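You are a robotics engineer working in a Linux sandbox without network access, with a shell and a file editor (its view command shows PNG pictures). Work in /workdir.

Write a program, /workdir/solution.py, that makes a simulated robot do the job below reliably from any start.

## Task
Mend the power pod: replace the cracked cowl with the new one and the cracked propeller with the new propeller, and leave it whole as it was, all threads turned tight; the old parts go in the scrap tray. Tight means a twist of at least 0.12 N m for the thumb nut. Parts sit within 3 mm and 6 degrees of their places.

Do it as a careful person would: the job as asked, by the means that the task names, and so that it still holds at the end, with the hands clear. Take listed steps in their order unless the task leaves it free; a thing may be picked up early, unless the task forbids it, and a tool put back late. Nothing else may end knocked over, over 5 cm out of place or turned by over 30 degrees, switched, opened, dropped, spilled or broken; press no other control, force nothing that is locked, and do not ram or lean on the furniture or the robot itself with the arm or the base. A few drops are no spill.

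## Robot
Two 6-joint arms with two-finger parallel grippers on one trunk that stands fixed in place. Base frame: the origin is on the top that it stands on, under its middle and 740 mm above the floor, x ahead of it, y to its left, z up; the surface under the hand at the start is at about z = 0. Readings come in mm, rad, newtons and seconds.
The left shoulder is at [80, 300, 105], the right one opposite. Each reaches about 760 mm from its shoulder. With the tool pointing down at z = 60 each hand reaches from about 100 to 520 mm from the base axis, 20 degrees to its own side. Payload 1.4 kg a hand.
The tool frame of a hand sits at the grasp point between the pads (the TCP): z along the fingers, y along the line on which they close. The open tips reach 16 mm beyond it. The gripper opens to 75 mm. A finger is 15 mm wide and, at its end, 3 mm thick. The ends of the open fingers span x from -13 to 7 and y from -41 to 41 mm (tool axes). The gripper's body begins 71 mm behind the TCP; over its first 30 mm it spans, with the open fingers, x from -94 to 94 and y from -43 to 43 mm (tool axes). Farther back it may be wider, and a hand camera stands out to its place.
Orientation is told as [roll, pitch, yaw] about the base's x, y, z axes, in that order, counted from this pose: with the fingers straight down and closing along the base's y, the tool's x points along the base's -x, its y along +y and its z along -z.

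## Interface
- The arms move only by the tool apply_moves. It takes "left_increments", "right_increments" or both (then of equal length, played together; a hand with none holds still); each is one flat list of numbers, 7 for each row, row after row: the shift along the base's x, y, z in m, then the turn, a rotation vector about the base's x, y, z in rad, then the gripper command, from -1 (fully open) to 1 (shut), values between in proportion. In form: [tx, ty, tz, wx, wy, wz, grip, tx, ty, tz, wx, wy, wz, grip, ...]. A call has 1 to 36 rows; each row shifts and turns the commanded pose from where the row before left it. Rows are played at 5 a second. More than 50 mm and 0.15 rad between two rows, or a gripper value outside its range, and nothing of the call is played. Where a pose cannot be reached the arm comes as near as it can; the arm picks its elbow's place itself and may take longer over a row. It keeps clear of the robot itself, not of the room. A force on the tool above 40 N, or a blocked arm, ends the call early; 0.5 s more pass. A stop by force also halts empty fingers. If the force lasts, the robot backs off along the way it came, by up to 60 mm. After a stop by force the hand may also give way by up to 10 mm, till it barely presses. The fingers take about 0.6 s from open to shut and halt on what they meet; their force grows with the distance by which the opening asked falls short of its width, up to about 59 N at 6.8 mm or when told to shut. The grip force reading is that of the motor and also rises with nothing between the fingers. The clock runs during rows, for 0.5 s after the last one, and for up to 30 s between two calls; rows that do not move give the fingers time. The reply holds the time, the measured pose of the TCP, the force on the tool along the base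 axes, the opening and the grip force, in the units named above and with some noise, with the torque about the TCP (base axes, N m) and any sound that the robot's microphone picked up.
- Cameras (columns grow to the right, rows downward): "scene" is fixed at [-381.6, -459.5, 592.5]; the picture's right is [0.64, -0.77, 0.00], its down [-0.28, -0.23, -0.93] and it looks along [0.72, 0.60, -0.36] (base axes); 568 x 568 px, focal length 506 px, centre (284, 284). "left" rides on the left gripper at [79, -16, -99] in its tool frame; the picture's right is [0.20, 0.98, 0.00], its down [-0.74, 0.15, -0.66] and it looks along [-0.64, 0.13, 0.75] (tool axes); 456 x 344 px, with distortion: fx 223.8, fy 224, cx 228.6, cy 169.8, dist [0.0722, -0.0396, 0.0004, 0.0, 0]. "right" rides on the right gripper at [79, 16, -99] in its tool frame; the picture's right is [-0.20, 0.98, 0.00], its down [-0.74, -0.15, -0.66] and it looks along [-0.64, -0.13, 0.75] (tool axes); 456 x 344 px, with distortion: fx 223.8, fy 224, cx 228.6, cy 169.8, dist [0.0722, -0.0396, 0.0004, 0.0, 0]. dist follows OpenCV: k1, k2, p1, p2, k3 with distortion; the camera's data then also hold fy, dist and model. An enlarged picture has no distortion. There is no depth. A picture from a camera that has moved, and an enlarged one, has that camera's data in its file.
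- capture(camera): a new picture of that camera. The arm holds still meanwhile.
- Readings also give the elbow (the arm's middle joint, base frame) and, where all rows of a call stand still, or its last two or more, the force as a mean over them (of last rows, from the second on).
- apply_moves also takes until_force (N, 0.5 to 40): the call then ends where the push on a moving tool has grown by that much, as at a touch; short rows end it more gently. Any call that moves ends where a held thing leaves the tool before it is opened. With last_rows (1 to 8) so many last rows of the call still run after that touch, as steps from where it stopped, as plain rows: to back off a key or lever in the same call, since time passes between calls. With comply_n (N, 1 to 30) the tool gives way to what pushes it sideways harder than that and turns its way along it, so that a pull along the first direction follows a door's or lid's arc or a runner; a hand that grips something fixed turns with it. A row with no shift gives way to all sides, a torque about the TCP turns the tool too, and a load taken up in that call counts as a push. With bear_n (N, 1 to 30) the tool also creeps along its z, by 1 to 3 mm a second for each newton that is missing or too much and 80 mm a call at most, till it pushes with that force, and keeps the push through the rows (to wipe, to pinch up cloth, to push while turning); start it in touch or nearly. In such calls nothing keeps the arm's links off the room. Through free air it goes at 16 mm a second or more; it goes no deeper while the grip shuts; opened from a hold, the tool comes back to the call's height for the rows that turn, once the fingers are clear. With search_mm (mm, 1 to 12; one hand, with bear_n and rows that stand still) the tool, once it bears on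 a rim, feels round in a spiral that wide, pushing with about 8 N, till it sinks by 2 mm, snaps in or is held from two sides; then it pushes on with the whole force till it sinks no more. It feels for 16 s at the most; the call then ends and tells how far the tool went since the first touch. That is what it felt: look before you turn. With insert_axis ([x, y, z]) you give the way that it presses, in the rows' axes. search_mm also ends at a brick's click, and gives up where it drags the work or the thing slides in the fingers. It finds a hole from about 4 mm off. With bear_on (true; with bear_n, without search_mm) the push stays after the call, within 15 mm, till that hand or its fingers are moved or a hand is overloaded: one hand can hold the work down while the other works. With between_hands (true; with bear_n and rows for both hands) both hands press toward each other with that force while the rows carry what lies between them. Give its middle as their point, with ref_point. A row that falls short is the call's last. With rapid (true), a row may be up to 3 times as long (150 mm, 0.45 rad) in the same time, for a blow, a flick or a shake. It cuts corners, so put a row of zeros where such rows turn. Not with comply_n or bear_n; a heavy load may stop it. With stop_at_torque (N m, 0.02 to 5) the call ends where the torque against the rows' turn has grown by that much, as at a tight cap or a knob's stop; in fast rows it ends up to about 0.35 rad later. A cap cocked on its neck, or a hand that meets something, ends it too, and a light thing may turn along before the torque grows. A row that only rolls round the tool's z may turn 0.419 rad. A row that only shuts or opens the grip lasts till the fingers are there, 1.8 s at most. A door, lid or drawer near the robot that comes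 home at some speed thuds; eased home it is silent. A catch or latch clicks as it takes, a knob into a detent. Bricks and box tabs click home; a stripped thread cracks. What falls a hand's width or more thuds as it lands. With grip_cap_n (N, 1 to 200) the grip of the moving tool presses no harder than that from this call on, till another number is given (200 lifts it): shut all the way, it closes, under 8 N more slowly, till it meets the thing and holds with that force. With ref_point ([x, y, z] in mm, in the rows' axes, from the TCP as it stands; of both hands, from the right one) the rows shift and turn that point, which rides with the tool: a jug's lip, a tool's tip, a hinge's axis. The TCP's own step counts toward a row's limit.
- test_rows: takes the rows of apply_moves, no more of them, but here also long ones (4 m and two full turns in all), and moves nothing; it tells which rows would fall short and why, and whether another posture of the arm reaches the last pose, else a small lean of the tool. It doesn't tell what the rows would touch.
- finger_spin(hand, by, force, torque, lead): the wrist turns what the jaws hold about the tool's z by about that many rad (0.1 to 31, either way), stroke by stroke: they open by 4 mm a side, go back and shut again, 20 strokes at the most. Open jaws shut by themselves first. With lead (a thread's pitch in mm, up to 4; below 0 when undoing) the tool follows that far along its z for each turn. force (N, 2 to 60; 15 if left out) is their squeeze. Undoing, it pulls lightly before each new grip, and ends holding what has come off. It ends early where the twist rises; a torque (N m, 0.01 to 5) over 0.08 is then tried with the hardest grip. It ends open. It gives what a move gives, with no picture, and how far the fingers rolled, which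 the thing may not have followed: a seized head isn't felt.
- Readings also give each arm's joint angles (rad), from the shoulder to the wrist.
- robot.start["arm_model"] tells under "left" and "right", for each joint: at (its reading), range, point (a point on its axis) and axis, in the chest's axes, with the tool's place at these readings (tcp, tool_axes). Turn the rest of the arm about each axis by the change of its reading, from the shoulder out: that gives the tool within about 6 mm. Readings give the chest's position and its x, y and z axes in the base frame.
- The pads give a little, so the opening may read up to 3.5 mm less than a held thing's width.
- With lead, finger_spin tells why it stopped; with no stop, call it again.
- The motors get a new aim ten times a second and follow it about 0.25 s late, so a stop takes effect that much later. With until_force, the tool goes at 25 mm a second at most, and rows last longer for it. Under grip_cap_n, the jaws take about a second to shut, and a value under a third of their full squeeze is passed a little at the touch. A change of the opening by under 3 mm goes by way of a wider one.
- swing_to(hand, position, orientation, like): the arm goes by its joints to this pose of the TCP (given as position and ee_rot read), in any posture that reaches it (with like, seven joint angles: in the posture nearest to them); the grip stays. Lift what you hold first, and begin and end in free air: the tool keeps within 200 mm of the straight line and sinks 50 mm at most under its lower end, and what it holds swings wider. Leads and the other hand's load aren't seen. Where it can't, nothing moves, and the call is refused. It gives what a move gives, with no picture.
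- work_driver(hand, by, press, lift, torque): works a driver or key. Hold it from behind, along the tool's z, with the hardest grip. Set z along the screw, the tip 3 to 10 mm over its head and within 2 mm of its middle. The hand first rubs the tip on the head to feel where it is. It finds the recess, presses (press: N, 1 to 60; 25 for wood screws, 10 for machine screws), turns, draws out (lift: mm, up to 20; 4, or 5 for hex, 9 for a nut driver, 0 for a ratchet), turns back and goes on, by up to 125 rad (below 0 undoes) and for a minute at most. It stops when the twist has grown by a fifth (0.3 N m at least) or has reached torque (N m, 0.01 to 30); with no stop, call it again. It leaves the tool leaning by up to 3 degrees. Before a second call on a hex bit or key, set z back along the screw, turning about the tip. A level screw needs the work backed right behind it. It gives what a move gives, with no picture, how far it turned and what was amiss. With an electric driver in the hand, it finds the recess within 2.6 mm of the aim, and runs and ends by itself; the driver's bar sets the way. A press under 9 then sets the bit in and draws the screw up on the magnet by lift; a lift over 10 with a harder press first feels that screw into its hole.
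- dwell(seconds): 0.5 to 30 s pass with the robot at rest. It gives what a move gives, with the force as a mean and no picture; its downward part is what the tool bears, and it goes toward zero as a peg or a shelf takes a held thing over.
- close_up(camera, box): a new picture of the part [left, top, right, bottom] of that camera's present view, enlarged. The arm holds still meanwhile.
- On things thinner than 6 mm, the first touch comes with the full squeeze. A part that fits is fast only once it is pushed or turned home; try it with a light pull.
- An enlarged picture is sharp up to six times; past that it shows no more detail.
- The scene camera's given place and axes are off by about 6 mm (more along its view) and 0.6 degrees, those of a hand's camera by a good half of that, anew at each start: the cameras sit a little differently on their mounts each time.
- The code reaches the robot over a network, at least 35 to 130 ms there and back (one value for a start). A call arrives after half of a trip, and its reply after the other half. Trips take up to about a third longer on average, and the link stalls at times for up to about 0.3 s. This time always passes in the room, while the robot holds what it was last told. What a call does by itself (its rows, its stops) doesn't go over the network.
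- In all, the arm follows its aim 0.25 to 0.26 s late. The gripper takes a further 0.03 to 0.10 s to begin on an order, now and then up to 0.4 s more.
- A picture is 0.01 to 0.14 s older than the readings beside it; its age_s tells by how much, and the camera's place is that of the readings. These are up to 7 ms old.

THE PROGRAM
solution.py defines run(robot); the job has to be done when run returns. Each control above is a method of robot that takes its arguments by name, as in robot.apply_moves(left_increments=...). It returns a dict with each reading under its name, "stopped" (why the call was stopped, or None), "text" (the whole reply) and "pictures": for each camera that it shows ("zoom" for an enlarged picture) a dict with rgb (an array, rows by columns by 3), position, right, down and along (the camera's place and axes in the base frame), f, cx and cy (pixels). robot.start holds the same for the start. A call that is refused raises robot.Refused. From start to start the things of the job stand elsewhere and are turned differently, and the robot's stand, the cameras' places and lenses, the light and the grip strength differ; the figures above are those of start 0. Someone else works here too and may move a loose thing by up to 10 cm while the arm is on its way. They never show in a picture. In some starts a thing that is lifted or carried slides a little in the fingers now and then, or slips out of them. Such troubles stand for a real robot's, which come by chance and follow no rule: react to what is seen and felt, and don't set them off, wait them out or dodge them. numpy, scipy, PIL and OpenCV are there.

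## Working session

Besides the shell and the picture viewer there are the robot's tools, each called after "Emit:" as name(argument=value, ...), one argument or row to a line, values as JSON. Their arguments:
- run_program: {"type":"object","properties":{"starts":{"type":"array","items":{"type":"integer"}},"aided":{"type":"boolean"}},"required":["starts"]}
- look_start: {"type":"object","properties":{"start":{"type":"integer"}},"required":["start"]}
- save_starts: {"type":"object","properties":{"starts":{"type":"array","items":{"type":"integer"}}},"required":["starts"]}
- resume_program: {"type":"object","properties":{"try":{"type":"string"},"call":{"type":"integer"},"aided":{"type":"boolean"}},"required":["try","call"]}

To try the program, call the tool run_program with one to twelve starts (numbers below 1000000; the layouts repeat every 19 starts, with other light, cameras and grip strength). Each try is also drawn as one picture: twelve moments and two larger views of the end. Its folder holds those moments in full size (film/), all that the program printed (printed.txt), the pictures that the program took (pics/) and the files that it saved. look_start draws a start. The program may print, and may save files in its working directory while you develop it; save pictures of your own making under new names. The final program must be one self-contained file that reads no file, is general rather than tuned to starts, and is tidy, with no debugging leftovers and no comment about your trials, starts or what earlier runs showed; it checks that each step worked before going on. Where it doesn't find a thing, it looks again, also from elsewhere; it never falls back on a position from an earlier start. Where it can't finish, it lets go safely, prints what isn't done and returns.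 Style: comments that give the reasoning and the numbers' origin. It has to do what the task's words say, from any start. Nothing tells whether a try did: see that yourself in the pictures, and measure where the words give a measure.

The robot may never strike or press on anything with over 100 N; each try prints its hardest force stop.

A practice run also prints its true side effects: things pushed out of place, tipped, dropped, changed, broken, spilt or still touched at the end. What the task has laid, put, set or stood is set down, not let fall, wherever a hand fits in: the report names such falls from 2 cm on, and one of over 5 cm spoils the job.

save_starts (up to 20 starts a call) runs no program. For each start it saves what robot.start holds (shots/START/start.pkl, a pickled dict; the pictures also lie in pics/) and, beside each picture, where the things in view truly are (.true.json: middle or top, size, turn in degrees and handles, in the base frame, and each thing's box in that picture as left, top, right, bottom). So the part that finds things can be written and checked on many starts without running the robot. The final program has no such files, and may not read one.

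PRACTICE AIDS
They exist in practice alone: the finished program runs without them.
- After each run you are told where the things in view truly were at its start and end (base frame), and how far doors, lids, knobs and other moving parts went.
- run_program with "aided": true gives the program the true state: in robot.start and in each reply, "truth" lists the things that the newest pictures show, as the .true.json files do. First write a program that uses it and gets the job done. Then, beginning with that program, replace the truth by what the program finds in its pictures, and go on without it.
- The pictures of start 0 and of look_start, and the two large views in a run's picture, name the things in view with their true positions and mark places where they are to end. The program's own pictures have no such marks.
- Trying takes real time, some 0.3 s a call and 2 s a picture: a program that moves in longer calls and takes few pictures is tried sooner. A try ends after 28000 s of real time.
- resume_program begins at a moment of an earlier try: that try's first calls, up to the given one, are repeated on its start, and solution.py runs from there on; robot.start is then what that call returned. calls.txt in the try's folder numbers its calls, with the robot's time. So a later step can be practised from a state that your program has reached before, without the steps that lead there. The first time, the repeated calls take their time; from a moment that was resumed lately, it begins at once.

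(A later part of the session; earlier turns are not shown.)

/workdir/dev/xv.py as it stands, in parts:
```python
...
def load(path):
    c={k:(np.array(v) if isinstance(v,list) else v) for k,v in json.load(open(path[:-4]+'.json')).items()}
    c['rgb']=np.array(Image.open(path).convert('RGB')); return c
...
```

```bash
cd /workdir/dev; cat src/30_vision.py src/40_arm.py
```

```text
# ------------------------------------------------------------------ vision

Fit = namedtuple("Fit", "pose share count information")


class View:
    """A picture and the pose of its camera (x right, y down, z along the sight)."""

    def __init__(self, picture, pose=None):
        self.rgb = picture["rgb"].astype(np.float32)
        self.size = np.array(self.rgb.shape[1::-1])
        self.focal = np.array([picture["f"], picture.get("fy", picture["f"])])
        self.middle = np.array([picture["cx"], picture["cy"]])
        self.distortion = np.array(picture.get("dist", np.zeros(5)), float)
        self.told = frame_of(picture["position"], [picture["right"], picture["down"], picture["along"]])
        self.pose = self.told if pose is None else pose
        self.blockers = []

    @property
    def eye(self):
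        return self.pose[:3, 3]

    def pixels(self, points):
        local = carry(inverse(self.pose), points)
        flat = local[..., :2] / np.maximum(local[..., 2:], 1.0)
        # The lens polynomial turns back far outside the picture, so it is held there.
        square = np.minimum((flat ** 2).sum(-1, keepdims=True), 1.8)
        return self.middle + self.focal * flat * (1 + self.distortion[0] * square + self.distortion[1] * square ** 2)

    def rays(self, pixels):
        bent = flat = (np.asarray(pixels, float) - self.middle) / self.focal
        for _ in range(5):
            square = (flat ** 2).sum(-1, keepdims=True)
            flat = bent / (1 + self.distortion[0] * square + self.distortion[1] * square ** 2)
        return unit(np.concatenate([flat, np.ones_like(flat[..., :1])], -1) @ self.pose[:3, :3].T)

    def at_height(self, pixels, height):
        rays = self.rays(pixels)
        return self.eye + rays * (height - self.eye[2]) / np.minimum(rays[..., 2:], -0.02)

    def within(self, pixels, border=3):
        return ((pixels > border) & (pixels < self.size - border)).all(-1)

    def colours(self, pixels):
        # Pixel centres lie at half numbers.
        return cv2.remap(self.rgb, (pixels - 0.5).astype(np.float32), None, cv2.INTER_LINEAR,
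                         borderMode=cv2.BORDER_REPLICATE)

    def scale(self, point):
        """Pixels a millimetre at that point."""
        return self.focal[0] / max((point - self.eye) @ self.pose[:3, 2], 20.0)

    def visible(self, points, others=()):
        seen = self.within(self.pixels(points))
        for body, pose in [*self.blockers, *others]:
            if seen.any():
                seen[seen] = ~hides(body, pose, points[seen], self.eye, 0.8)
        return seen

    def outline(self, body, pose, others=()):
        """The body's edge points that show, placed in the room."""
        rows = placed_edges(pose, body.edges(carry(inverse(pose), self.eye)))
        rows = rows[self.visible(rows[:, :3], others)]
        return rows[~hides(body, pose, rows[:, :3], self.eye, -0.3)] if len(rows) else rows

    def normals(self, rows):
        pixels = self.pixels(rows[:, :3])
        along, out = (self.pixels(rows[:, :3] + 0.1 * rows[:, k:k + 3]) - pixels for k in (3, 6))
        normals = unit(along[:, ::-1] * (1, -1))
        return pixels, normals * np.where((normals * out).sum(1) < 0, -1, 1)[:, None]

    def find_edges(self, pixels, normals, cues, width):
        """For each point the offset of the likeliest edge along its normal, and a weight from 0 to 1."""
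        steps = np.arange(-np.ceil(width) - 4, np.ceil(width) + 4.1, 0.5)
        across = pixels[:, None] + steps[:, None] * normals[:, None]
        along = (normals[:, ::-1] * (1, -1))[:, None]
        colours = sum(self.colours(across + k * along) for k in (-1, 0, 1)) / 3
        change = -2 * gaussian_filter1d(colours, 1.6, axis=1, order=1)
        strength = norm(change)
        score = edge_score(change / (gaussian_filter1d(colours, 2, axis=1) + 25), cues[:, None])
        peak = np.zeros(strength.shape, bool)
        peak[:, 1:-1] = (strength[:, 1:-1] >= strength[:, :-2]) & (strength[:, 1:-1] > strength[:, 2:])
        # Changes under 2 % a pixel are grain; from 10 % on, all edges count alike.
        weight = np.where(peak & (score > 0.02) & (abs(steps) <= width), np.tanh(score / 0.1), 0)
        best = (weight * np.exp(-0.5 * (steps / width) ** 2)).argmax(1).clip(1, len(steps) - 2)
        index = np.arange(len(pixels))
        before, top, after = (strength[index, best + k] for k in (-1, 0, 1))
        fraction = np.clip(0.25 * (before - after) / np.minimum(before - 2 * top + after, -1e-6), -0.5, 0.5)
        return steps[best] + fraction, weight[index, best]


def edge_score(change, cues):
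    return np.where(cues.any(-1), (change * cues).sum(-1), 0.7 * norm(change))


def rough_places(view, body, pose, others, reach, count):
    """Slide the outline over the picture, up to reach mm each way; the best few poses and the step in pixels."""
    rows = view.outline(body, pose, others)
    if len(rows) < 10:
        return [], 0
    centre = centre_of(body, pose)
    scale, distance = view.scale(centre), norm(centre - view.eye)
    step = max(1.5, min(reach * scale / 9, 6.0))
    picture = np.log(cv2.GaussianBlur(view.rgb, (0, 0), 0.7 * step) + 25)
    slopes = [cv2.Sobel(picture, -1, 1 - k, k) * step / 8 for k in (0, 1)]
    rows = rows[::1 + len(rows) // 130]
    pixels, normals = view.normals(rows)
    middle = view.pixels(centre)
    span = np.arange(-int(reach * scale / step), int(reach * scale / step) + 1) * step
    shifts = np.stack(np.meshgrid(span, span), -1).reshape(-1, 2)
    size = max(norm(pixels - middle).max(), 10.0)
    half = min(int(min(reach, 15.0) / distance * size / (1.5 * step) + 0.5), 3)
    found = []
    for growth in 1 + np.arange(-half, half + 1) * 1.5 * step / size:
        spots = middle + (pixels - middle) * growth + shifts[:, None]
        u, v = np.moveaxis(spots.astype(int).clip(0, view.size - 1), -1, 0)
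        change = -(slopes[0][v, u] * normals[:, :1] + slopes[1][v, u] * normals[:, 1:])
        scores = (np.tanh(np.maximum(edge_score(change, rows[:, 9:]), 0) / 0.15) * view.within(spots)).sum(1)
        found += [(scores[k], shifts[k], growth) for k in np.argsort(-scores)[:12 * count]]
    chosen = []
    for _, shift, growth in sorted(found, key=lambda entry: -entry[0]):
        if len(chosen) < count and all(norm(shift - other) > 2.5 * step for other, _ in chosen):
            chosen.append((shift, growth))
    return [frame(view.eye + view.rays(middle + shift) * distance / growth - centre) @ pose
            for shift, growth in chosen], step


def refine(view, body, pose, guess, prior, others, widths):
    """Gauss-Newton on the distances to the picture's edges, in ever narrower bands, with outliers played down."""
    for width in widths:
        rows = view.outline(body, pose, others)
        if len(rows) < 10:
            return Fit(pose, 0.0, 0, np.zeros((6, 6)))
        pixels, normals = view.normals(rows)
        offsets, weights = view.find_edges(pixels, normals, rows[:, 9:], width)
        pull = np.stack([((view.pixels(rows[:, :3] + 0.1 * axis) - pixels) * normals).sum(1) / 0.1
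                         for axis in (X, Y, Z)], 1)
        jacobian = np.hstack([pull, np.cross(rows[:, :3] - pose[:3, 3], pull)])
        strayed, step = difference(pose, guess), np.zeros(6)
        for round_ in range(5):
            misses = offsets - jacobian @ step
            trust = weights / (1 + (misses / (width / (1.5 if round_ == 0 else 3.5))) ** 2) ** 2
            # Neighbouring points err alike, so each counts as good to one pixel only.
            information = jacobian.T @ (trust[:, None] * jacobian)
            step = np.linalg.solve(information + prior, jacobian.T @ (trust * offsets) - prior @ strayed)
        pose = stepped(pose, step)
    near = max(1.0, 0.2 * view.scale(pose[:3, 3]))
    hits = np.minimum(2.5 * weights, 1) * (abs(offsets - jacobian @ step) < near)
    return Fit(pose, hits.mean(), hits.sum(), information)


def track(view, body, guess, slack, lean, turn=None, others=(), tries=3):
    """Fit a body's pose to a picture, from a guess good to slack mm, lean rad of tilt and turn rad about its z.

    The fit's share is the part of the visible outline that lies on an edge of the picture."""
    axis = guess[:3, 2]
    prior = np.zeros((6, 6))
    prior[:3, :3] = np.eye(3) * (2 / slack) ** 2
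    prior[3:, 3:] = (np.eye(3) - np.outer(axis, axis)) / lean ** 2 + np.outer(axis, axis) / (turn or 1e-4) ** 2
    starts, step = rough_places(view, body, guess, others, slack, tries)
    widths = (2.5 * step + 1, 1.6 * step + 1, 3.5, 2.5, 2)
    fits = [refine(view, body, pose, guess, prior, others, widths) for pose in starts]
    return max(fits, key=lambda fit: fit.share * fit.count, default=Fit(guess, 0.0, 0, np.zeros((6, 6))))


def patches(view, test, least):
    """The connected patches of pixels whose log colour ratios (R/G, G/B) pass a test, largest first."""
    logs = np.log(cv2.GaussianBlur(view.rgb, (0, 0), 0.8) + 6)
    mask = test(logs[..., 0] - logs[..., 1], logs[..., 1] - logs[..., 2]) & (view.rgb.max(-1) > 35)
    count, labels, stats, _ = cv2.connectedComponentsWithStats(mask.astype(np.uint8))
    order = [k for k in np.argsort(-stats[:, cv2.CC_STAT_AREA]) if k and stats[k, cv2.CC_STAT_AREA] >= least]
    return [np.argwhere(labels == k)[:, ::-1] + 0.5 for k in order[:12]]


# --------------------------------------------------------------------- arm

Sighting = namedtuple("Sighting", "joints stand root")


class Arm:
    """One arm, moved in true poses.

    The motors' readings miss the true pose by several degrees, but smoothly: by an offset
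    at each joint and a shift of the whole arm. These errors are fitted to the sightings
    of the stand, and all moves go through the fitted model."""

    # Spreads of the errors: joint offsets, shift of the tool, tilt of the foot, sag of shoulder
    # and elbow, turn and remaining shift of the camera on its mount.
    SPREADS = np.r_[np.array([1.0, 1.5, 1.5, 4.0, 3.0, 3.0]) * DEG, [10.0] * 3, [0.2 * DEG] * 2, [0.5 * DEG] * 2,
                    [0.4 * DEG] * 3, [0.3] * 3]
    OPEN = 75.0
    STOP_MARGIN = 0.03          # rad kept from each joint's end: the aim leads the reading by up to 0.02

    def __init__(self, robot, side):
        self.robot, self.side = robot, side
        model = robot.start["arm_model"][side]
        chest = np.array(robot.start["chest position"])
        self.used = [k for k, axis in enumerate(model["axis"]) if np.any(axis)]
        self.at = np.array(model["at"])[self.used]
        self.limits = np.array(model["range"])[self.used] + (self.STOP_MARGIN, -self.STOP_MARGIN)
        self.points = np.array(model["point"])[self.used] + chest
        self.axes = unit(np.array(model["axis"])[self.used])
        self.first_tool = frame_of(model["tcp"] + chest, model["tool_axes"])
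        self.foot = self.points[0] * (1, 1, 0)
        self.lens = View(robot.start["pictures"][side])
        self.told_mount = inverse(self.first_tool) @ self.lens.told
        self.mount = self.told_mount
        self.sightings = []
        self.pivot = self.at
        self.set_errors(np.zeros(len(self.SPREADS)))
        self.opening = self.OPEN
        self.read(robot.start)
        self.aim = self.joints

    def read(self, reply):
        self.reply = reply
        self.joints = np.array(reply[self.side + "_joint angles"])[self.used]
        self.gap = reply[self.side + "_finger_gap"]
        self.force = np.array(reply[self.side + "_force"])
        self.torque = np.array(reply[self.side + "_torque"])

    # The model

    def chain(self, joints):
        """The tool's pose at these angles, and its Jacobian."""
        pose, axes, points = np.eye(4), np.empty((6, 3)), np.empty((6, 3))
        for k in range(6):
            axes[k], points[k] = pose[:3, :3] @ self.axes[k], carry(pose, self.points[k])
            pose = pose @ about(self.points[k], self.axes[k] * (joints[k] - self.at[k]))
        pose = pose @ self.first_tool
        return pose, np.vstack([np.cross(axes, pose[:3, 3] - points).T, axes.T])

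    def set_errors(self, errors):
        self.errors = errors
        self.local = self.room = np.eye(4)
        told = self.chain(self.pivot)[0][:3, 3]
        off = self.true_pose(self.pivot)[:3, 3]
        self.room = about(off, np.r_[errors[9:11], 0], told - off + errors[6:9])
        self.camera = about(Z * Fingers.TIP, errors[13:16], errors[16:19]) @ self.mount

    def true_joints(self, joints):
        # The sag follows how far the upper arm and the forearm reach out.
        upper, fore = np.sin(joints[1]), np.sin(joints[1] + joints[2])
        return joints + self.errors[:6] + np.r_[0, self.errors[11] * (upper + fore - 1.3), self.errors[12] * (fore - 1), 0, 0, 0]

    def true_pose(self, joints):
        return self.local @ self.room @ self.chain(self.true_joints(joints))[0]

    @property
    def pose(self):
        return self.true_pose(self.joints)

    def solve(self, goal, joints=None, told=False):
        """The angles that bring the tool to a true pose, or None if it is out of reach."""
        if joints is None:
            joints = self.seed(goal)
        goal = goal if told else inverse(self.local @ self.room) @ goal
        for _ in range(25):
            pose, jacobian = self.chain(joints if told else self.true_joints(joints))
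            miss = difference(goal, pose)
            if norm(miss[:3]) < 0.01 and norm(miss[3:]) < 5e-5:
                return joints if told or ((joints > self.limits[:, 0]) & (joints < self.limits[:, 1])).all() else None
            step = np.linalg.lstsq(jacobian, miss, rcond=1e-9)[0]
            joints = joints + step * min(1.0, 0.5 / abs(step).max())
        return None

    def seed(self, goal):
        """An elbow-up posture that faces the goal."""
        swing = self.azimuth(goal[:3, 3])
        roll = wrap(bearing(np.cross(goal[:3, 1], Z)) - swing)
        return np.array([swing * self.axes[0, 2], 0.4, 1.4, 1.3, np.pi / 2, roll * np.sign(self.axes[5, 2])])

    def azimuth(self, point):
        return bearing(point - self.foot)

    def reaches(self, goals, spare=0.0):
        for goal in goals:
            joints = self.solve(goal)
            if joints is None or min((joints - self.limits[:, 0]).min(), (self.limits[:, 1] - joints).min()) < spare:
                return False
        return True

    def outward(self, place, lean=0.0, turn=0.0, spare=0.02):
        """The pose at a place that faces away from the arm's foot, leaning as little more than lean as it must."""
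        for extra in np.arange(0, 50, 2.5) * DEG:
            goal = frame(place, rotation(-(lean + extra) * heading(self.azimuth(place) + np.pi / 2))
                         @ tool_axes(self.azimuth(place) + turn, 0))
            if self.reaches([goal], spare):
                return goal
        raise Trouble(f"the {self.side} hand does not reach {np.round(place)}")

    def calibrate(self, stand, free_stand=False):
        """Fit the errors to all sightings, and the stand's place with them if it is not known yet."""
        def stand_at(values):
            return about(stand[:3, 3], values[-1] * Z, np.r_[values[-3:-1], 0]) @ stand if free_stand else stand

        def misses(scaled):
            values = scaled * spreads
            self.set_errors(values[:len(self.SPREADS)])
            return np.concatenate([seen.root @ difference(seen.stand, inverse(self.true_pose(seen.joints) @ self.camera)
                                                          @ stand_at(values)) for seen in self.sightings] + [scaled])

        spreads = np.r_[self.SPREADS, [100.0, 100.0, 1.0] if free_stand else []]
        first = np.r_[self.errors, np.zeros(3 * free_stand)] / spreads
        best = least_squares(misses, first, loss="soft_l1", f_scale=2.0, max_nfev=15).x
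        misses(best)
        return stand_at(best * spreads)

    def note_sighting(self, view, fit):
        """Keep a fit of the stand, in the camera's axes, weighted by how well it and the model can be trusted."""
        to_camera = np.kron(np.eye(2), view.pose[:3, :3].T)
        spread = to_camera @ np.linalg.inv(fit.information + 1e-4 * np.eye(6)) @ to_camera.T
        spread += np.diag([0.3] * 3 + [0.1 * DEG] * 3) ** 2
        self.sightings.append(Sighting(self.joints, inverse(view.pose) @ fit.pose,
                                       np.linalg.cholesky(np.linalg.inv(spread)).T))

    # The camera

    def look(self, points=None):
        """A picture of the hand's camera, enlarged to these points of the room if any are given."""
        box = None
        if points is not None:
            self.lens.pose = self.pose @ self.camera
            box = box_round(self.lens, points)
        reply = self.robot.capture(camera=self.side) if box is None else self.robot.close_up(camera=self.side, box=box)
        view = View(next(iter(reply["pictures"].values())))
        # The picture tells the camera's place more finely than the rounded joint readings do.
        fine = self.solve(view.told @ inverse(self.told_mount), self.joints, told=True)
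        self.joints = self.joints if fine is None else fine
        view.pose = self.pose @ self.camera
        view.blockers = [(Fingers(self.gap), self.pose)]
        return view

    def find_mount(self):
        """The open fingers' outlines tell where the camera sits on the hand."""
        fingers = Fingers(self.OPEN)
        view = self.look(carry(self.pose, [(0, -52, 26), (0, 52, 26), (6, -58, -25), (6, 58, -25), (-25, 0, -10)]))
        view.blockers = []
        fit = track(view, fingers, self.pose, 11, 1e-4)
        if fit.share > 0.7:
            self.mount = inverse(fit.pose) @ self.pose @ self.mount
            self.set_errors(self.errors)
        return fit.share > 0.7

    # Moves

    def play(self, postures, openings=None, **options):
        """Send the arm through these postures, a row each; tells why it stopped early, if it did."""
        last, rows = self.chain(self.aim)[0], []
        for k, joints in enumerate(postures):
            pose = self.chain(joints)[0]
            step = difference(pose, last)
            self.opening = self.opening if openings is None else float(np.clip(openings[k], 0, self.OPEN))
            rows.append([*(step[:3] / 1000), *step[3:], 1 - 2 * self.opening / self.OPEN])
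            last = pose
        for first in range(0, len(rows), 36):
            flat = [float(value) for row in rows[first:first + 36] for value in row]
            self.read(self.robot.apply_moves(**{self.side + "_increments": flat}, **options))
            stop = self.reply["stopped"] or next((str(key) for key in self.reply if "out of reach" in key), None)
            if stop:
                self.aim = self.joints
                return stop
        self.aim = postures[-1]
        return None

    def path(self, goals, pace):
        """Postures along straight lines through the goals, pace mm and 0.12 rad apart at most."""
        postures, joints = [], self.aim
        for goal in goals:
            start = self.true_pose(joints)
            way = difference(goal, start)
            count = max(1, int(np.ceil(max(norm(way[:3]) / pace, norm(way[3:]) / 0.12))))
            for k in range(1, count + 1):
                joints = self.solve(stepped(start, way * k / count), joints)
                if joints is None:
                    raise Trouble(f"the {self.side} hand does not reach {np.round(goal[:3, 3])}")
                postures.append(joints)
        return postures

    def push(self, *goals, pace=4.0, **options):
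        """Move the aim only: where something holds the hand back, the soft joints press on it."""
        postures = self.path(goals, pace)
        return self.play(postures + postures[-1:], **options)

    def move(self, *goals, pace=20.0):
        """Move through free air. The step is reckoned from the reading, so the lag of the joints drops out."""
        self.aim = self.joints
        stop = self.push(*goals, pace=pace)
        if stop:
            raise Trouble(f"the {self.side} hand was stopped on its way ({stop})")

    def swing(self, goal):
        """A long move above everything, along the joints, so that it curves round the arm's foot."""
        joints = self.solve(goal)
        if joints is None:
            raise Trouble(f"the {self.side} hand does not reach {np.round(goal[:3, 3])}")
        fine = np.linspace(self.joints, joints, 9)
        poses = [self.chain(posture)[0] for posture in fine]
        steps = np.array([difference(b, a) for a, b in zip(poses, poses[1:])])
        count = int(np.ceil(8 * max(norm(steps[:, :3]).max() / 32, norm(steps[:, 3:]).max() / 0.13, 0.1)))
        self.aim = self.joints
        stop = self.play([*np.linspace(self.joints, joints, count + 1)[1:], joints])
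        if stop:
            raise Trouble(f"the {self.side} hand was stopped on its way ({stop})")

    def grip(self, opening, **options):
        self.play([self.aim], [opening], **options)


def box_round(view, points, border=4.0):
    """The box for a close-up that holds these points; None if they lie outside the picture."""
    pixels = view.pixels(points)
    low, high = np.maximum(pixels.min(0) - border, 0), np.minimum(pixels.max(0) + border, view.size)
    if (high - low).min() < 4:
        return None
    half = np.maximum((high - low) / 2, view.size / 12)         # past six times no more detail shows
    middle = np.clip((low + high) / 2, half, view.size - half)
    return [float(value) for value in np.r_[middle - half, middle + half]]
```

```bash
cd /workdir/dev; cat build.py dbg.py xp.py meas.py mont.py; cat ../solution.py; cat ../runs/022_start1/printed.txt | tail -40; ls ../runs/022_start1 ../runs/023_start1
```

```text
import sys,glob,os
d=os.path.dirname(os.path.abspath(__file__))
src=''.join(open(f).read() for f in sorted(glob.glob(d+'/src/*.py')))
open(d+'/core.py','w').write(src)
if len(sys.argv)>1 and sys.argv[1]=='final': open(d+'/../solution.py','w').write(src)
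# development helpers round the core
import sys,pickle,os,json; sys.path.insert(0,'/workdir/dev')
import numpy as np, cv2
import core
from core import *
from PIL import Image
from mont import mont
np.set_printoptions(precision=2,suppress=True,linewidth=200)
def overlay(view,items,k=2,others=()):
    im=cv2.resize(view.rgb.astype(np.uint8),None,fx=k,fy=k,interpolation=cv2.INTER_CUBIC)
    for i,(b,p) in enumerate(items):
        rows=view.outline(b,p,others)
        for u in view.pixels(rows[:,:3])*k: cv2.circle(im,(int(u[0]),int(u[1])),1 if k>1 else 0,[(0,255,255),(0,255,0),(255,0,255)][i%3],-1)
    return im
def ps(T):
    from scipy.spatial.transform import Rotation as Rot
    R=T[:3,:3] if T[2,2]>0 else T[:3,:3]@np.diag([-1,1,-1])
    return f"{T[:3,3].round(1)} {Rot.from_matrix(R).as_euler('xyz',degrees=True).round(1)}"
class Wrap:
    """counts calls, prints replies"""
    def __init__(s,robot,n=0,loud=False): s._r=robot; s.n=n; s.start=robot.start; s.Refused=robot.Refused; s.loud=loud; s.truth=robot.start.get('truth')
    def __getattr__(s,k):
        if k.startswith('__'): raise AttributeError(k)
        f=getattr(s._r,k)
        def g(**kw):
            s.n+=1; r=f(**kw); s.last=r
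            if r.get('truth'): s.truth=r['truth']
            if 'left_position' in r:
                h='right' if 'right_increments' in kw or kw.get('hand')=='right' else 'left'
                extra={a:v for a,v in r.items() if a not in('text','pictures','truth','time_s','stopped','arm_model') and not a.startswith(('left_','right_','chest')) and 'joints allow' not in a}
                if s.loud or extra or r['stopped']: print(f'#{s.n}',k[:5],r['time_s'],r[h+'_position'],'F',r[h+'_force'],'T',r[h+'_torque'],'gap',r[h+'_finger_gap'],r[h+'_gripper_force'],r['stopped'] or '',extra or '')
            return r
        return g
    def __getstate__(s): return {'n':s.n}
    def show(s,*names):
        for t in s.truth or []:
            if any(n in t['name'] for n in names): print('   TRUE',t['name'],t.get('centre'),t.get('size'),'yaw',t.get('yaw'),'tilt',t.get('tilt'),t.get('foot_top_z'))
def keep(name,obj): pickle.dump(obj,open(f'/workdir/dev/state_{name}.pkl','wb'))
def fetch(name): return pickle.load(open(f'/workdir/dev/state_{name}.pkl','rb'))
def scene_at(rb,cam,P,half=45):
    v=View(cam); u=v.pixels(np.array(P,float)); h=half*v.scale(np.array(P,float))
    return View(rb.close_up(camera='scene',box=[float(x) for x in np.r_[u-h,u+h]])['pictures']['zoom'])
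def corners(P,hx,hy,z0,z1): return np.array(P)+np.array([[a*hx,b*hy,z] for a in(-1,1) for b in(-1,1) for z in(z0,z1)])
from dbg import *
class Xp:
    def __init__(s,robot,name,n):
        st=fetch(name); s.arm,s.stand,s.sc=st[:3]; s.extra=st[3:]; s.rb=s.arm.robot=Wrap(robot,n,False); s.P=s.stand[:3,3]; s.pics=[]; s.log=[]; s.mounted=[(NEW_COWL,frame(Z*36))]
    def save(s,name,*extra): keep(name,(s.arm,s.stand,s.sc,*extra)); print('state',name,'calls',s.rb.n)
    def pod(s): return Group([(STAND,frame())]+s.mounted+SHAFT)
    def sight(s,held=None):
        arm=s.arm; v=arm.look(corners(s.P,45,48,10,150))
        oth=[(held[0],arm.pose@held[1])] if held else []
        f=track(v,s.pod(),s.stand,4,0.3*DEG,0.3*DEG,oth,tries=1); arm.local=s.stand@inverse(f.pose)@arm.local
        return f
    def inhand(s,body,G):
        arm=s.arm; v=arm.look(corners_of(Turned([(0,body.width/2),(body.height,body.width/2)],ANY),arm.pose@G,6 if body.width>20 else 25)); v.blockers=[(Fingers(body.width+1),arm.pose)]
        f=track(v,body,arm.pose@G,3,2*DEG,3*DEG if body.period else None); s.pics.append(overlay(v,[(body,f.pose)],1)); s.log.append((v,f,arm.pose)); G=inverse(arm.pose)@f.pose
        print(' in hand',ps(G),round(f.share,2)); return G
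    def pick(s,body,Q,level,lean=0,turn=0,yaw=0):
        arm=s.arm; Q=np.array(Q,float); h=15.3+level
        arm.swing(arm.outward(Q*[1,1,0]+Z*165,lean,turn)); arm.grip(min(75,body.width+18)); arm.move(arm.outward(Q+Z*(h+max(30,body.height)),lean,turn))
        v=arm.look(corners_of(body,upright(Q,yaw),8)); f=track(v,body,upright(Q,yaw),6,.3*DEG,3*DEG if body.period else None); print('table',ps(f.pose),round(f.share,2)); s.log.append((v,f,arm.pose)); s.pics.append(overlay(v,[(body,f.pose)],1))
        Q=f.pose[:3,3]; g=arm.outward(Q+Z*h,lean,turn); arm.move(g,pace=8); arm.grip(0); G=inverse(arm.pose)@f.pose; print(' gap',arm.gap,ps(G))
        arm.move(arm.outward(Q+Z*(h+15),lean,turn),pace=5); arm.move(arm.outward(Q*[1,1,0]+Z*170,lean,turn)); return s.inhand(body,G)
    def at(s,G,z,off=(0,0,0),yaw=None):
        cur=s.arm.pose@G; return upright(s.P+off+Z*z,bearing(cur[:3,0]) if yaw is None else yaw)@inverse(G)
    def rel(s,G): return ((s.arm.pose@G)[:3,3]-s.P).round(2)
    def hover(s,body,G,off=np.zeros(3),z=131.5,look=True,yaw=None):
        s.arm.move(s.at(G,z+2,off,yaw),pace=5)
        if look: s.sight((body,G))
        s.arm.move(s.at(G,z,off,yaw),pace=5)
    def spiral(s,G,off,z=124.5,R=4):
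        arm=s.arm; g=s.at(G,z,off); t=np.linspace(0,1,31)
        q=[];j=arm.aim
        for r,a in zip(1+(R-1)*t,t*6*np.pi): j=arm.solve(frame(r*heading(a))@g,j); q.append(j)
        q+=[arm.solve(g,j)]*2
        arm.play(q)
    def done(s,cols=4,k=0.75):
        pickle.dump(s.log,open('views.pkl','wb'))
        if s.pics: mont([p.astype(np.uint8) for p in s.pics[:12]],'m.png',cols,k)
def peck(x,G,off,low,yaw=None,top=133):
    arm=x.arm; keep_=arm.aim
    up=arm.path([x.at(G,top,off,yaw)],6); arm.aim=up[-1]; down=arm.path([x.at(G,low,off,yaw)],2); arm.aim=keep_
    back=up[-1]-np.array([.6,.5,.5,.9,.9,0])*DEG*np.r_[1,np.sign(down[-1]-up[-1])[1:4],1,1]
    arm.play(up+[back,back,(back+up[-1])/2,up[-1]]+down+down[-1:])
def peck2(x,G,off,yaw,low=123.5,top=131,tw=12,r=1.5):
    arm=x.arm
    goals=[x.at(G,top,off,yaw),x.at(G,top,off,yaw),x.at(G,(top+low)/2,off,yaw),x.at(G,low,off,yaw)]
    for u in np.linspace(0,1,11)[1:]:
        goals.append(x.at(G,low-u*1.5,off+r*np.sin(np.pi*u)*heading(u*4*np.pi),yaw+tw*DEG*np.sin(2*np.pi*u)))
    arm.push(*goals,pace=4)
def insert(x,G,yaw,shift,n=8,**kw):
    for k in range(n):
        peck2(x,G,shift,yaw,**kw); e=x.rel(G); print('    ',shift.round(1),e,end='')
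        if e[2]<125.5: print(' IN',k+1); return True
        shift=shift-0.7*e*[1,1,0]
    print(' FAIL')
def insert2(x,G,yaw,n=8,**kw):
    arm=x.arm; shift=np.zeros(3)
    for k in range(n):
        arm.aim=arm.joints; a=x.rel(G)
        peck2(x,G,shift,yaw,**kw); e=x.rel(G); print('    ',a,shift.round(1),e)
        if e[2]<125.5: print(' IN',k+1); return True
        shift=shift-0.5*e*[1,1,0]; arm.push(x.at(G,133,yaw=yaw))
    print(' FAIL')
def seat(x,body,G,z,yaw,op):
    arm=x.arm; arm.push(x.at(G,z-4,yaw=yaw),pace=4); print('seat',z,x.rel(G),arm.force); arm.push(x.at(G,z-1,yaw=yaw)); arm.grip(op)
    arm.push(frame(Z*(140-z))@x.at(G,z,yaw=yaw),pace=10); x.mounted.append((body,upright(Z*z,0)))
from dbg import *
def fit_params(make,p0,cases,free=None,rounds=(5,3,2.5,2,2),sig=None,verbose=True):
    """make(p)->body ; cases: list of [view,pose,(pos sd, rot sd)]"""
    names=list(p0); p=dict(p0); free=free or names; guesses=[c[1].copy() for c in cases]
    for width in rounds:
        n=len(free)+6*len(cases); H=np.zeros((n,n)); g=np.zeros(n); tot=0; res=[]
        for ci,c in enumerate(cases):
            v,pose=c[0],c[1]; eye=carry(inverse(pose),v.eye); body=make(p)
            rows=placed_edges(pose,body.edges(eye))
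            ok=v.visible(rows[:,:3])&~hides(body,pose,rows[:,:3],v.eye,-0.3)
            px,nm=v.normals(rows); w_=width*max(1,v.scale(pose[:3,3])/4); off,w=v.find_edges(px,nm,rows[:,9:],w_); w=w*ok
            w=w/(1+(off/(w_/2))**2)**2/max(1,v.scale(pose[:3,3])/4)**2
            J=np.zeros((len(rows),n))
            for k,nme in enumerate(free):
                for d in (1e-3,-1e-3):
                    r2=placed_edges(pose,make({**p,nme:p[nme]+d}).edges(eye))
                    if len(r2)==len(rows): J[:,k]=((v.pixels(r2[:,:3])-px)*nm).sum(1)/d; break
            pull=np.stack([((v.pixels(rows[:,:3]+0.1*a)-px)*nm).sum(1)/0.1 for a in (X,Y,Z)],1)
            s=slice(len(free)+6*ci,len(free)+6*ci+6); J[:,s]=np.hstack([pull,np.cross(rows[:,:3]-pose[:3,3],pull)])
            H+=J.T@(w[:,None]*J); g+=J.T@(w*off)
            sd=c[2]; pr=np.diag(1/np.r_[np.ones(3)*sd[0],np.ones(3)*sd[1]*DEG]**2); H[s,s]+=pr; g[s]-=pr@difference(pose,guesses[ci])
            res.append(round(float((abs(off[ok])<max(1,0.2*v.scale(pose[:3,3])))[w[ok]>0.02].sum()/max(ok.sum(),1)),2))
        for k,nme in enumerate(free): H[k,k]+=1/3**2; g[k]-=(p[nme]-p0[nme])/9
        d=np.linalg.solve(H,g); C=np.linalg.inv(H)
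        for k,nme in enumerate(free): p[nme]+=d[k]
        for ci,c in enumerate(cases): c[1]=stepped(c[1],d[len(free)+6*ci:len(free)+6*ci+6])
    if verbose: print({k:f'{p[k]:.2f}±{np.sqrt(C[i,i]):.2f}' for i,k in enumerate(free)},res)
    return p
import sys,glob
from PIL import Image,ImageDraw
def mont(fs,out,cols=3,scale=1):
    ims=[Image.open(f).convert('RGB') if isinstance(f,str) else Image.fromarray(f) for f in fs]
    ims=[i.resize((int(i.width*scale),int(i.height*scale)),Image.LANCZOS) for i in ims] if scale!=1 else ims
    w=max(i.width for i in ims);h=max(i.height for i in ims)
    W=Image.new('RGB',(w*min(cols,len(ims)),h*((len(ims)+cols-1)//cols)))
    for k,(i,f) in enumerate(zip(ims,fs)):
        ImageDraw.Draw(i).text((3,3),f.split('/')[-1][:-4] if isinstance(f,str) else str(k),fill=(0,255,255)); W.paste(i,((k%cols)*w,(k//cols)*h))
    W.save(out)
if __name__=='__main__':
    cols=int(sys.argv[1]); scale=float(sys.argv[2]); mont(sys.argv[3:],'/tmp/m.png',cols,scale)
import sys; sys.path.insert(0,'/workdir/dev')
from xp import *
def postures(arm,goals):
    out=[];j=arm.aim
    for g in goals:
        j=arm.solve(g,j); assert j is not None; out.append(j)
    return out
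def run(robot):
    x=Xp(robot,'i',291); arm=x.arm; x.mounted=x.extra[1]; P=x.P; rb=x.rb
    g0=arm.outward(P+Z*131.3); S=100*DEG
    at=lambda a,dz: about(P,a*Z,Z*dz)@g0
    rb.loud=True
    for k in range(2):
        an=np.linspace(S,-S,10); arm.aim=arm.joints
        q=postures(arm,[at(a,-1) for a in an])
        arm.play([q[0],q[0]]+q+q[-1:],[32]+[0]*12,rapid=True,grip_cap_n=22); print(ps(arm.pose))
        arm.play([arm.aim]*2)
        q=postures(arm,[at(a,0) for a in an[::-1]])
        arm.play([arm.aim]+q[1:]+q[-1:],[32]*11,rapid=True,grip_cap_n=200)
    rb.loud=False
    arm.move(at(S,30)); x.mounted.append((NUT,frame(Z*114))); x.sight(); rb.show('nut','new prop')
    Q=np.array([228,382,0.]); 
    for turn in(90,50):
        arm.swing(arm.outward(Q+Z*(150 if turn==90 else 100),0,turn*DEG))
        v=arm.look(corners_of(CONE,upright(Q),8)); f=track(v,CONE,upright(Q,24*DEG),6,.3*DEG,5*DEG); print(ps(f.pose),f.share); x.pics.append(overlay(v,[(CONE,f.pose)],1)); x.log.append((v,f,arm.pose))
    arm.move(arm.outward(Q+Z*150))
    G=x.pick(CONE,Q,12,0,0,24*DEG)
    arm.swing(arm.outward(P+Z*170)); arm.move(x.at(G,133,yaw=0)); x.sight((CONE,G)); arm.move(x.at(G,108,yaw=0),pace=6);  x.sight((CONE,G)); print(x.rel(G)); x.save('j',G,x.mounted)
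    rb.loud=True; arm.aim=arm.joints
    for z in(102,99,96,93,90,86,82):
        arm.push(x.at(G,z,yaw=0)); print(z,ps(arm.pose@G))
        if 'heard' in rb.last: break
    x.inhand(CONE,G); rb.show('cone')
    arm.push(x.at(G,98,yaw=0)); arm.grip(70); arm.push(x.at(G,130,yaw=0)); x.sight(); rb.show('cone','prop')
    x.done(3,1)
   TRUE new propeller [367.0, 305.0, 103.0] [196.0, 19.0, 9.0] yaw -90.0 tilt 0 [99.0, 108.0]
   TRUE thumb nut [367.0, 305.0, 124.0] [22.0, 22.0, 11.0] yaw 149.0 tilt 0 [119.0, 130.0]
2 [367.5 304.2 134.9] [ -0.5  -0.3 -98.1] [1.  0.7 0.8] [ 0.09 -0.07  0.05] 20.4 0.9
3 [367.2 304.  134.8] [ -0.3  -0.6 -98.2] [ 0.1  0.3 -0.3] [-0.08 -0.17  0.06] 19.4 0.7
4 [366.9 304.  134.1] [ -0.3  -0.6 -98.7] [0.  0.4 0.2] [-0.08 -0.09  0.03] 20.2 0.2
5 [366.9 303.2 133.5] [ -0.5  -0.9 -98.4] [-1.4  0.   0.4] [ 0.04 -0.02  0.07] 19.7 0.5
6 [367.7 304.2 133. ] [ -0.5  -0.5 -98.2] [ 0.4 -0.7  1.4] [ 0.13 -0.21  0.04] 20.0 0.7
7 [367.  304.  132.7] [  0.1  -1.1 -98.9] [ 2.1 -0.5  2.3] [0.04 0.21 0.05] 20.1 -0.3
8 [367.3 302.8 132.2] [  0.   -1.3 -98.5] [ 2.4 -0.8  2. ] [-0.01 -0.02  0.04] 19.3 0.2
9 [367.5 302.8 131.3] [  0.1  -0.7 -98.3] [ 0.1 -1.3  1.6] [ 0.05 -0.19  0.  ] 20.4 0.7
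  nut [ -0.5    0.26 114.73] on axis 115.35 0.74
   TRUE new propeller [367.0, 305.0, 103.0] [196.0, 19.0, 9.0] yaw -90.0 tilt 0 [99.0, 108.0]
   TRUE thumb nut [367.0, 305.0, 120.0] [22.0, 22.0, 11.0] yaw -5.0 tilt 0 [114.0, 125.0]
state i calls 291
#292 apply 515.9 [369.3, 307.0, 129.9] F [1.1, -0.2, 1.3] T [-0.01, 0.02, 0.0] gap 32.7 0.0  
#293 apply 516.9 [368.5, 307.0, 130.1] F [-1.2, 0.0, 0.3] T [0.04, -0.04, -0.02] gap 19.4 56.9  
#294 apply 525.5 [367.8, 303.2, 128.6] F [-1.5, 0.7, 0.1] T [-0.09, -0.13, -0.09] gap 19.5 56.8 stopped in row 30 (left hand): the torque grew by the amount asked; the commanded pose is now the measured one {'stopped in row 30 (left hand)': 'the torque grew by the amount asked; the commanded pose is now the measured one'}
[368.9 303.2 130.4] [ -0.4  -0.6 -62. ] stopped in row 30 (left hand): the torque grew by the amount asked; the commanded pose is now the measured one
#295 apply 527.0 [367.7, 303.3, 128.7] F [-1.1, 0.0, 0.6] T [0.08, -0.12, 0.0] gap 19.5 56.9  
[368.9 303.2 130.4] [ -0.4  -0.6 -62. ] {'left_mean force': [-0.51, 0.27, 0.23], 'right_mean force': [-0.57, 0.03, -0.15]}
#296 apply 528.0 [367.6, 303.2, 128.8] F [2.9, -0.8, 0.9] T [0.03, 0.25, 0.24] gap 19.5 57.1  
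4 [368.4 303.  130.8] [ -0.1  -0.6 -64.2]
#297 apply 529.0 [367.3, 303.3, 128.8] F [2.3, -0.9, 1.0] T [0.12, -0.17, 0.22] gap 19.5 57.2  
8 [368.3 303.2 131. ] [ -0.1  -0.6 -67.9]
#298 apply 530.0 [367.2, 303.1, 128.7] F [3.1, -1.8, 1.8] T [-0.06, 0.07, 0.73] gap 19.5 56.9  
12 [367.9 303.  130.9] [  0.3  -0.9 -69.1]
#299 apply 531.0 [367.2, 303.0, 128.7] F [1.6, -2.7, 0.5] T [0.05, -0.05, 0.87] gap 19.5 57.0  
16 [368.2 302.7 130.5] [  0.3  -1.3 -71.9]
#300 apply 532.0 [366.5, 303.7, 128.7] F [-0.5, 1.1, 0.0] T [-0.11, 0.01, 0.76] gap 19.9 57.3  
20 [367.3 303.3 130.1] [  0.5  -1.4 -76.1]
#301 apply 533.1 [366.7, 304.4, 128.8] F [0.4, 0.5, -0.3] T [-0.2, -0.03, 0.71] gap 20.1 56.9  
24 [367.4 303.8 130.1] [  0.5  -1.2 -80.3]
#302 apply 534.1 [366.3, 304.9, 128.7] F [0.7, 0.8, 0.4] T [-0.17, -0.03, 0.63] gap 20.4 57.2  
28 [367.2 304.4 130.2] [  0.6  -1.1 -84.9]
#303 apply 535.1 [367.1, 305.7, 128.9] F [3.9, 0.4, 1.6] T [-0.2, 0.22, 0.58] gap 20.4 57.2  
32 [367.5 305.  130.2] [  0.8  -1.  -89.5]
#304 apply 536.2 [367.7, 304.8, 129.1] F [-4.1, 0.8, -3.2] T [-0.07, -0.07, -0.03] gap 32.3 0.1  
  nut [ -0.01  -0.73 113.72] on axis 114.7 0.71
   TRUE new propeller [367.0, 305.0, 103.0] [196.0, 19.0, 9.0] yaw -92.0 tilt 0 [99.0, 108.0]
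   TRUE thumb nut [367.0, 305.0, 119.0] [22.0, 22.0, 11.0] yaw -177.0 tilt 0 [114.0, 125.0]
../runs/022_start1:
calls.txt
film
film.png
pics
printed.txt
solution.py
views.pkl

../runs/023_start1:
calls.txt
film
film.png
pics
printed.txt
solution.py
```

View /workdir/start0/pics/000_scene.png

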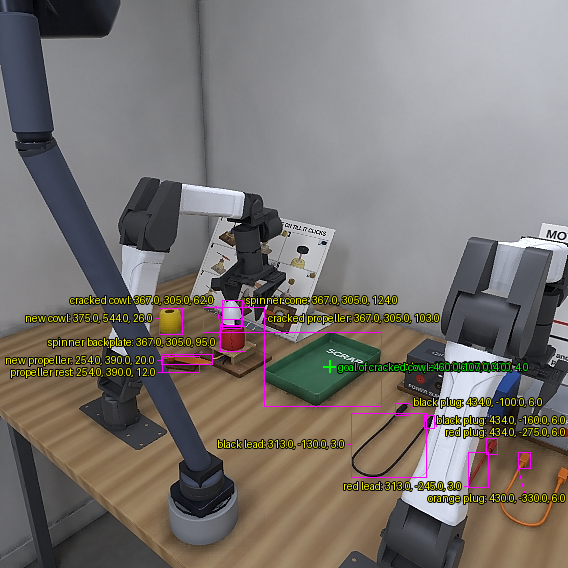

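```bash
cd /workdir; ls shots/0 shots/0/pics; python3 - <<'E'
import json,glob
for s in range(19):
    fs=glob.glob(f'shots/{s}/pics/*scene*.true.json')+glob.glob(f'shots/{s}/*scene*.true.json')
    t=json.load(open(fs[0]))
    t=t if isinstance(t,list) else t.get('things',t)
    if s==0:
        for x in t: print(x)
    print(s,[(x['name'][:8],[int(v) for v in x['centre'][:2]],int(x.get('yaw',0) or 0)) for x in t if any(k in x['name'] for k in('new','tray','leaf','stand'))])
E
cat runs/023_start1/printed.txt; cat runs/009_start1/solution.py
```

```text
shots/0:
pics
start.pkl

shots/0/pics:
000_left.json
000_left.png
000_left.true.json
000_right.json
000_right.png
000_right.true.json
000_scene.json
000_scene.png
000_scene.true.json
{'name': 'new cowl', 'centre': [375.0, 544.0, 26.0], 'size': [57.0, 57.0, 51.0], 'yaw': -18.0, 'tilt': 0, 'foot_top_z': [0.0, 51.0], 'box': [159, 308, 182, 334]}
{'name': 'spinner backplate', 'centre': [367.0, 305.0, 95.0], 'size': [46.0, 46.0, 8.0], 'yaw': -90.0, 'tilt': 0, 'foot_top_z': [91.0, 99.0], 'box': [222, 319, 241, 328]}
{'name': 'new propeller', 'centre': [254.0, 390.0, 20.0], 'size': [196.0, 19.0, 9.0], 'yaw': -63.0, 'tilt': 0, 'foot_top_z': [15.0, 24.0], 'box': [161, 354, 212, 364]}
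{'name': 'spinner cone', 'centre': [367.0, 305.0, 124.0], 'size': [45.0, 46.0, 50.0], 'yaw': -90.0, 'tilt': 0, 'foot_top_z': [99.0, 149.0], 'box': [222, 300, 242, 325]}
{'name': 'cracked cowl', 'centre': [367.0, 305.0, 62.0], 'size': [57.0, 57.0, 51.0], 'yaw': -90.0, 'tilt': 0, 'foot_top_z': [36.0, 87.0], 'box': [220, 326, 245, 351]}
{'name': 'cracked propeller', 'centre': [367.0, 305.0, 103.0], 'size': [196.0, 19.0, 9.0], 'yaw': -90.0, 'tilt': 0, 'foot_top_z': [99.0, 108.0], 'box': [203, 307, 264, 332]}
{'name': 'scrap', 'top': [460.0, 107.0, 4.0], 'size': [144.0, 244.0], 'yaw': -91.0}
{'name': 'red plug', 'centre': [434.0, -275.0, 6.0], 'size': [11.0, 11.0, 50.0], 'yaw': -90.0, 'tilt': 90, 'foot_top_z': [0.0, 11.0], 'box': [486, 438, 497, 454]}
{'name': 'orange plug', 'centre': [430.0, -330.0, 6.0], 'size': [12.0, 12.0, 42.0], 'yaw': -90.0, 'tilt': 90, 'foot_top_z': [0.0, 12.0], 'box': [518, 452, 530, 468]}
{'name': 'red plug', 'centre': [434.0, -215.0, 6.0], 'size': [11.0, 11.0, 50.0], 'yaw': -90.0, 'tilt': 90, 'foot_top_z': [0.0, 11.0]}
{'name': 'red lead', 'centre': [313.0, -245.0, 3.0], 'corners': [[236.0, -265.0, 2.0], [411.0, -275.0, 6.0], [411.0, -215.0, 6.0], [236.0, -225.0, 2.0]], 'top_z': 6.0, 'box': [468, 452, 488, 487]}
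{'name': 'black plug', 'centre': [434.0, -160.0, 6.0], 'size': [11.0, 11.0, 50.0], 'yaw': -90.0, 'tilt': 90, 'foot_top_z': [0.0, 11.0], 'box': [424, 415, 434, 428]}
{'name': 'propeller rest', 'centre': [254.0, 390.0, 12.0], 'size': [120.0, 32.0, 23.0], 'yaw': -63.0, 'tilt': 0, 'foot_top_z': [0.0, 23.0], 'box': [162, 356, 199, 372]}
{'name': 'black lead', 'centre': [313.0, -130.0, 3.0], 'corners': [[236.0, -150.0, 2.0], [411.0, -160.0, 6.0], [411.0, -100.0, 6.0], [236.0, -110.0, 2.0]], 'top_z': 6.0, 'box': [351, 413, 426, 477]}
{'name': 'scrap tray', 'centre': [460.0, 107.0, 15.0], 'size': [150.0, 250.0, 30.0], 'yaw': -91.0, 'tilt': 0, 'foot_top_z': [0.0, 30.0], 'box': [264, 332, 381, 406]}
{'name': 'black plug', 'centre': [434.0, -100.0, 6.0], 'size': [11.0, 11.0, 50.0], 'yaw': -90.0, 'tilt': 90, 'foot_top_z': [0.0, 11.0], 'box': [395, 403, 409, 415]}
0 [('new cowl', [375, 544], -18), ('new prop', [254, 390], -63), ('scrap tr', [460, 107], -91)]
1 [('new cowl', [417, 441], -155), ('new prop', [253, 534], -77), ('scrap tr', [483, 133], -98), ('leaflet', [657, 460], -93)]
2 [('new cowl', [313, 605], -71), ('new prop', [430, 502], -90), ('scrap tr', [373, 104], -97)]
3 [('new cowl', [409, 413], -55), ('new prop', [357, 554], -128), ('scrap tr', [402, 112], -113), ('leaflet', [624, 468], -89)]
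4 [('new prop', [342, 523], -109), ('scrap tr', [458, 98], -91), ('leaflet', [612, 419], -92)]
5 [('new cowl', [229, 68], -41), ('new prop', [232, 280], -73), ('leaflet', [532, 209], -99), ('scrap tr', [261, -240], -93)]
6 [('new cowl', [378, 476], 68), ('new prop', [248, 444], -114), ('leaflet', [590, 379], -91), ('scrap tr', [296, 142], -104)]
7 [('new cowl', [429, 411], -46), ('new prop', [213, 448], -101), ('scrap tr', [337, 127], -115)]
8 [('new cowl', [369, 439], 21), ('new prop', [211, 425], -65)]
9 [('new cowl', [377, 411], -103), ('new prop', [214, 495], -63), ('scrap tr', [388, 106], -87), ('leaflet', [631, 427], -86)]
10 [('new cowl', [253, 505], 21), ('new prop', [413, 542], -68), ('scrap tr', [367, 76], -89), ('leaflet', [639, 508], -92)]
11 [('new cowl', [421, 177], 29), ('new prop', [169, 185], -82), ('scrap tr', [412, -228], -87), ('leaflet', [616, 135], -90)]
12 [('new cowl', [380, 541], -22), ('new prop', [210, 493], -82), ('scrap tr', [334, 134], -78), ('leaflet', [621, 396], -98)]
13 [('new cowl', [493, 418], 83), ('new prop', [310, 446], -121), ('scrap tr', [398, 99], -90)]
14 [('new cowl', [330, 566], 44), ('new prop', [202, 483], -117), ('scrap tr', [330, 135], -79), ('leaflet', [630, 369], -90)]
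15 [('new cowl', [228, 103], 145), ('new prop', [265, 308], -63), ('scrap tr', [418, -213], -96), ('leaflet', [536, 123], -98)]
16 [('new cowl', [171, 159], 32), ('new prop', [314, 237], -76), ('scrap tr', [440, -196], -82), ('leaflet', [539, 141], -93)]
17 [('new cowl', [134, 106], 39), ('new prop', [299, 303], -106), ('scrap tr', [390, -194], -77), ('leaflet', [539, 200], -104)]
18 [('new cowl', [318, 161], 104), ('new prop', [191, 164], -62), ('scrap tr', [417, -208], -84), ('leaflet', [555, 127], -87)]
#292 apply 519.1 [367.4, 306.8, 128.8] F [0.6, 1.5, 0.1] T [-0.04, -0.02, 0.13] gap 20.6 23.0  
[368.2 306.1 129.6] [ -0.9   0.1 -97.7]
#293 apply 520.1 [367.4, 306.8, 128.8] F [1.4, 0.5, -0.1] T [-0.05, -0.05, 0.12] gap 20.6 22.7  
#294 apply 523.2 [371.0, 305.1, 130.5] F [1.5, -0.2, -1.1] T [-0.01, -0.04, 0.01] gap 32.5 0.0  
#295 apply 526.1 [385.1, 306.8, 130.2] F [-7.0, -1.0, -4.2] T [0.07, -0.11, -0.08] gap 0.4 20.8 stopped in row 9 (left hand): the held thing left the tool; the commanded pose is now the measured one {'stopped in row 9 (left hand)': 'the held thing left the tool; the commanded pose is now the measured one'}
[384.7 306.5 132. ] [-0.9 -4.9  6.4]
#296 apply 527.1 [384.6, 306.7, 130.4] F [-0.4, -0.2, 0.0] T [0.0, -0.01, 0.0] gap 0.4 20.4  
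Traceback (most recent call last):
  File "solution.py", line 19, in run
    arm.play([arm.aim]+q[1:]+q[-1:],[32]*11,rapid=True,grip_cap_n=200)
    ~~~~~~~~^^^^^^^^^^^^^^^^^^^^^^^^^^^^^^^^^^^^^^^^^^^^^^^^^^^^^^^^^^
  File "/workdir/dev/core.py", line 727, in play
    self.read(self.robot.apply_moves(**{self.side + "_increments": flat}, **options))
              ~~~~~~~~~~~~~~~~~~~~~~^^^^^^^^^^^^^^^^^^^^^^^^^^^^^^^^^^^^^^^^^^^^^^^^
  File "/workdir/dev/dbg.py", line 26, in g
    s.n+=1; r=f(**kw); s.last=r
              ~^^^^^^
Refused: row 2 steps farther than a row can; nothing moved
import sys; sys.path.insert(0,'/workdir/dev')
from dbg import *
import time
def run(robot):
    rb=Wrap(robot); arm=Arm(rb,'left')
    P=np.array([t for t in robot.start['truth'] if t['name']=='spinner cone'][0]['centre'])*[1,1,0]
    stand=upright(P); views=[]
    arm.move(arm.outward(arm.pose[:3,3]*[1,1,0]+[0,0,200]))
    e=heading(arm.azimuth(P))
    arm.swing(arm.outward(P-90*e+Z*210,8*DEG))
    print(arm.find_mount(),ps(inverse(arm.told_mount)@arm.mount))
    pod=Group([(STAND,frame()),(OLD_COWL,frame(Z*36)),(BACKPLATE,frame(Z*91)),(CONE,frame(Z*99))])
    for i,(back,z,lean,turn) in enumerate([(90,210,8,0),(110,140,0,0),(60,190,20,0),(30,190,10,45),(30,190,10,-45),(100,180,0,0)]):
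        if i: arm.move(arm.outward(P-back*e+Z*z,lean*DEG,turn*DEG))
        m=35 if i==0 else 5
        v=arm.look(corners(P,55+m,75+m,0,100)); t=time.time()
        if i==0:
            fits=[track(v,pod,about(P+Z*50,np.array([0,b,c])*DEG)@stand,50,4*DEG,4*DEG,tries=1) for b in(-6,0,6) for c in (-5,5)]
            print([round(f.share,2) for f in fits]); fit=max(fits,key=lambda f:f.share*f.count)
        else: fit=track(v,pod,stand,8,1.5*DEG,1.5*DEG)
        print(ps(fit.pose),round(fit.share,2),int(fit.count),round(time.time()-t,2))
        views.append((v,fit))
        arm.note_sighting(v,fit); arm.calibrate(stand); print('   ',np.degrees(arm.errors[:6]),arm.errors[6:9],round(time.time()-t,2))
    keep('a',(arm,stand,robot.start['pictures']['scene'])); print('calls',rb.n)
    pickle.dump(views,open('views.pkl','wb'))
    mont([overlay(v,[(pod,f.pose)],1) for v,f in views],'m.png',3)
```

```bash
cd /workdir; python3 dev/mont.py 3 0.9 shots/5/pics/000_scene.png shots/5/pics/000_left.png shots/5/pics/000_right.png shots/16/pics/000_scene.png shots/16/pics/000_left.png shots/16/pics/000_right.png; python3 - <<'E'
import json,glob
for s in (5,16):
    seen=set()
    for f in glob.glob(f'shots/{s}/pics/*.true.json'):
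        t=json.load(open(f))
        for x in t:
            k=(x['name'],tuple(x.get('centre',x.get('top'))))
            if k not in seen: seen.add(k); print(s,x['name'],x.get('centre',x.get('top')),x.get('size'),x.get('yaw'))
E
```

```text
Traceback (most recent call last):
  File "<stdin>", line 7, in <module>
TypeError: string indices must be integers, not 'str'
```

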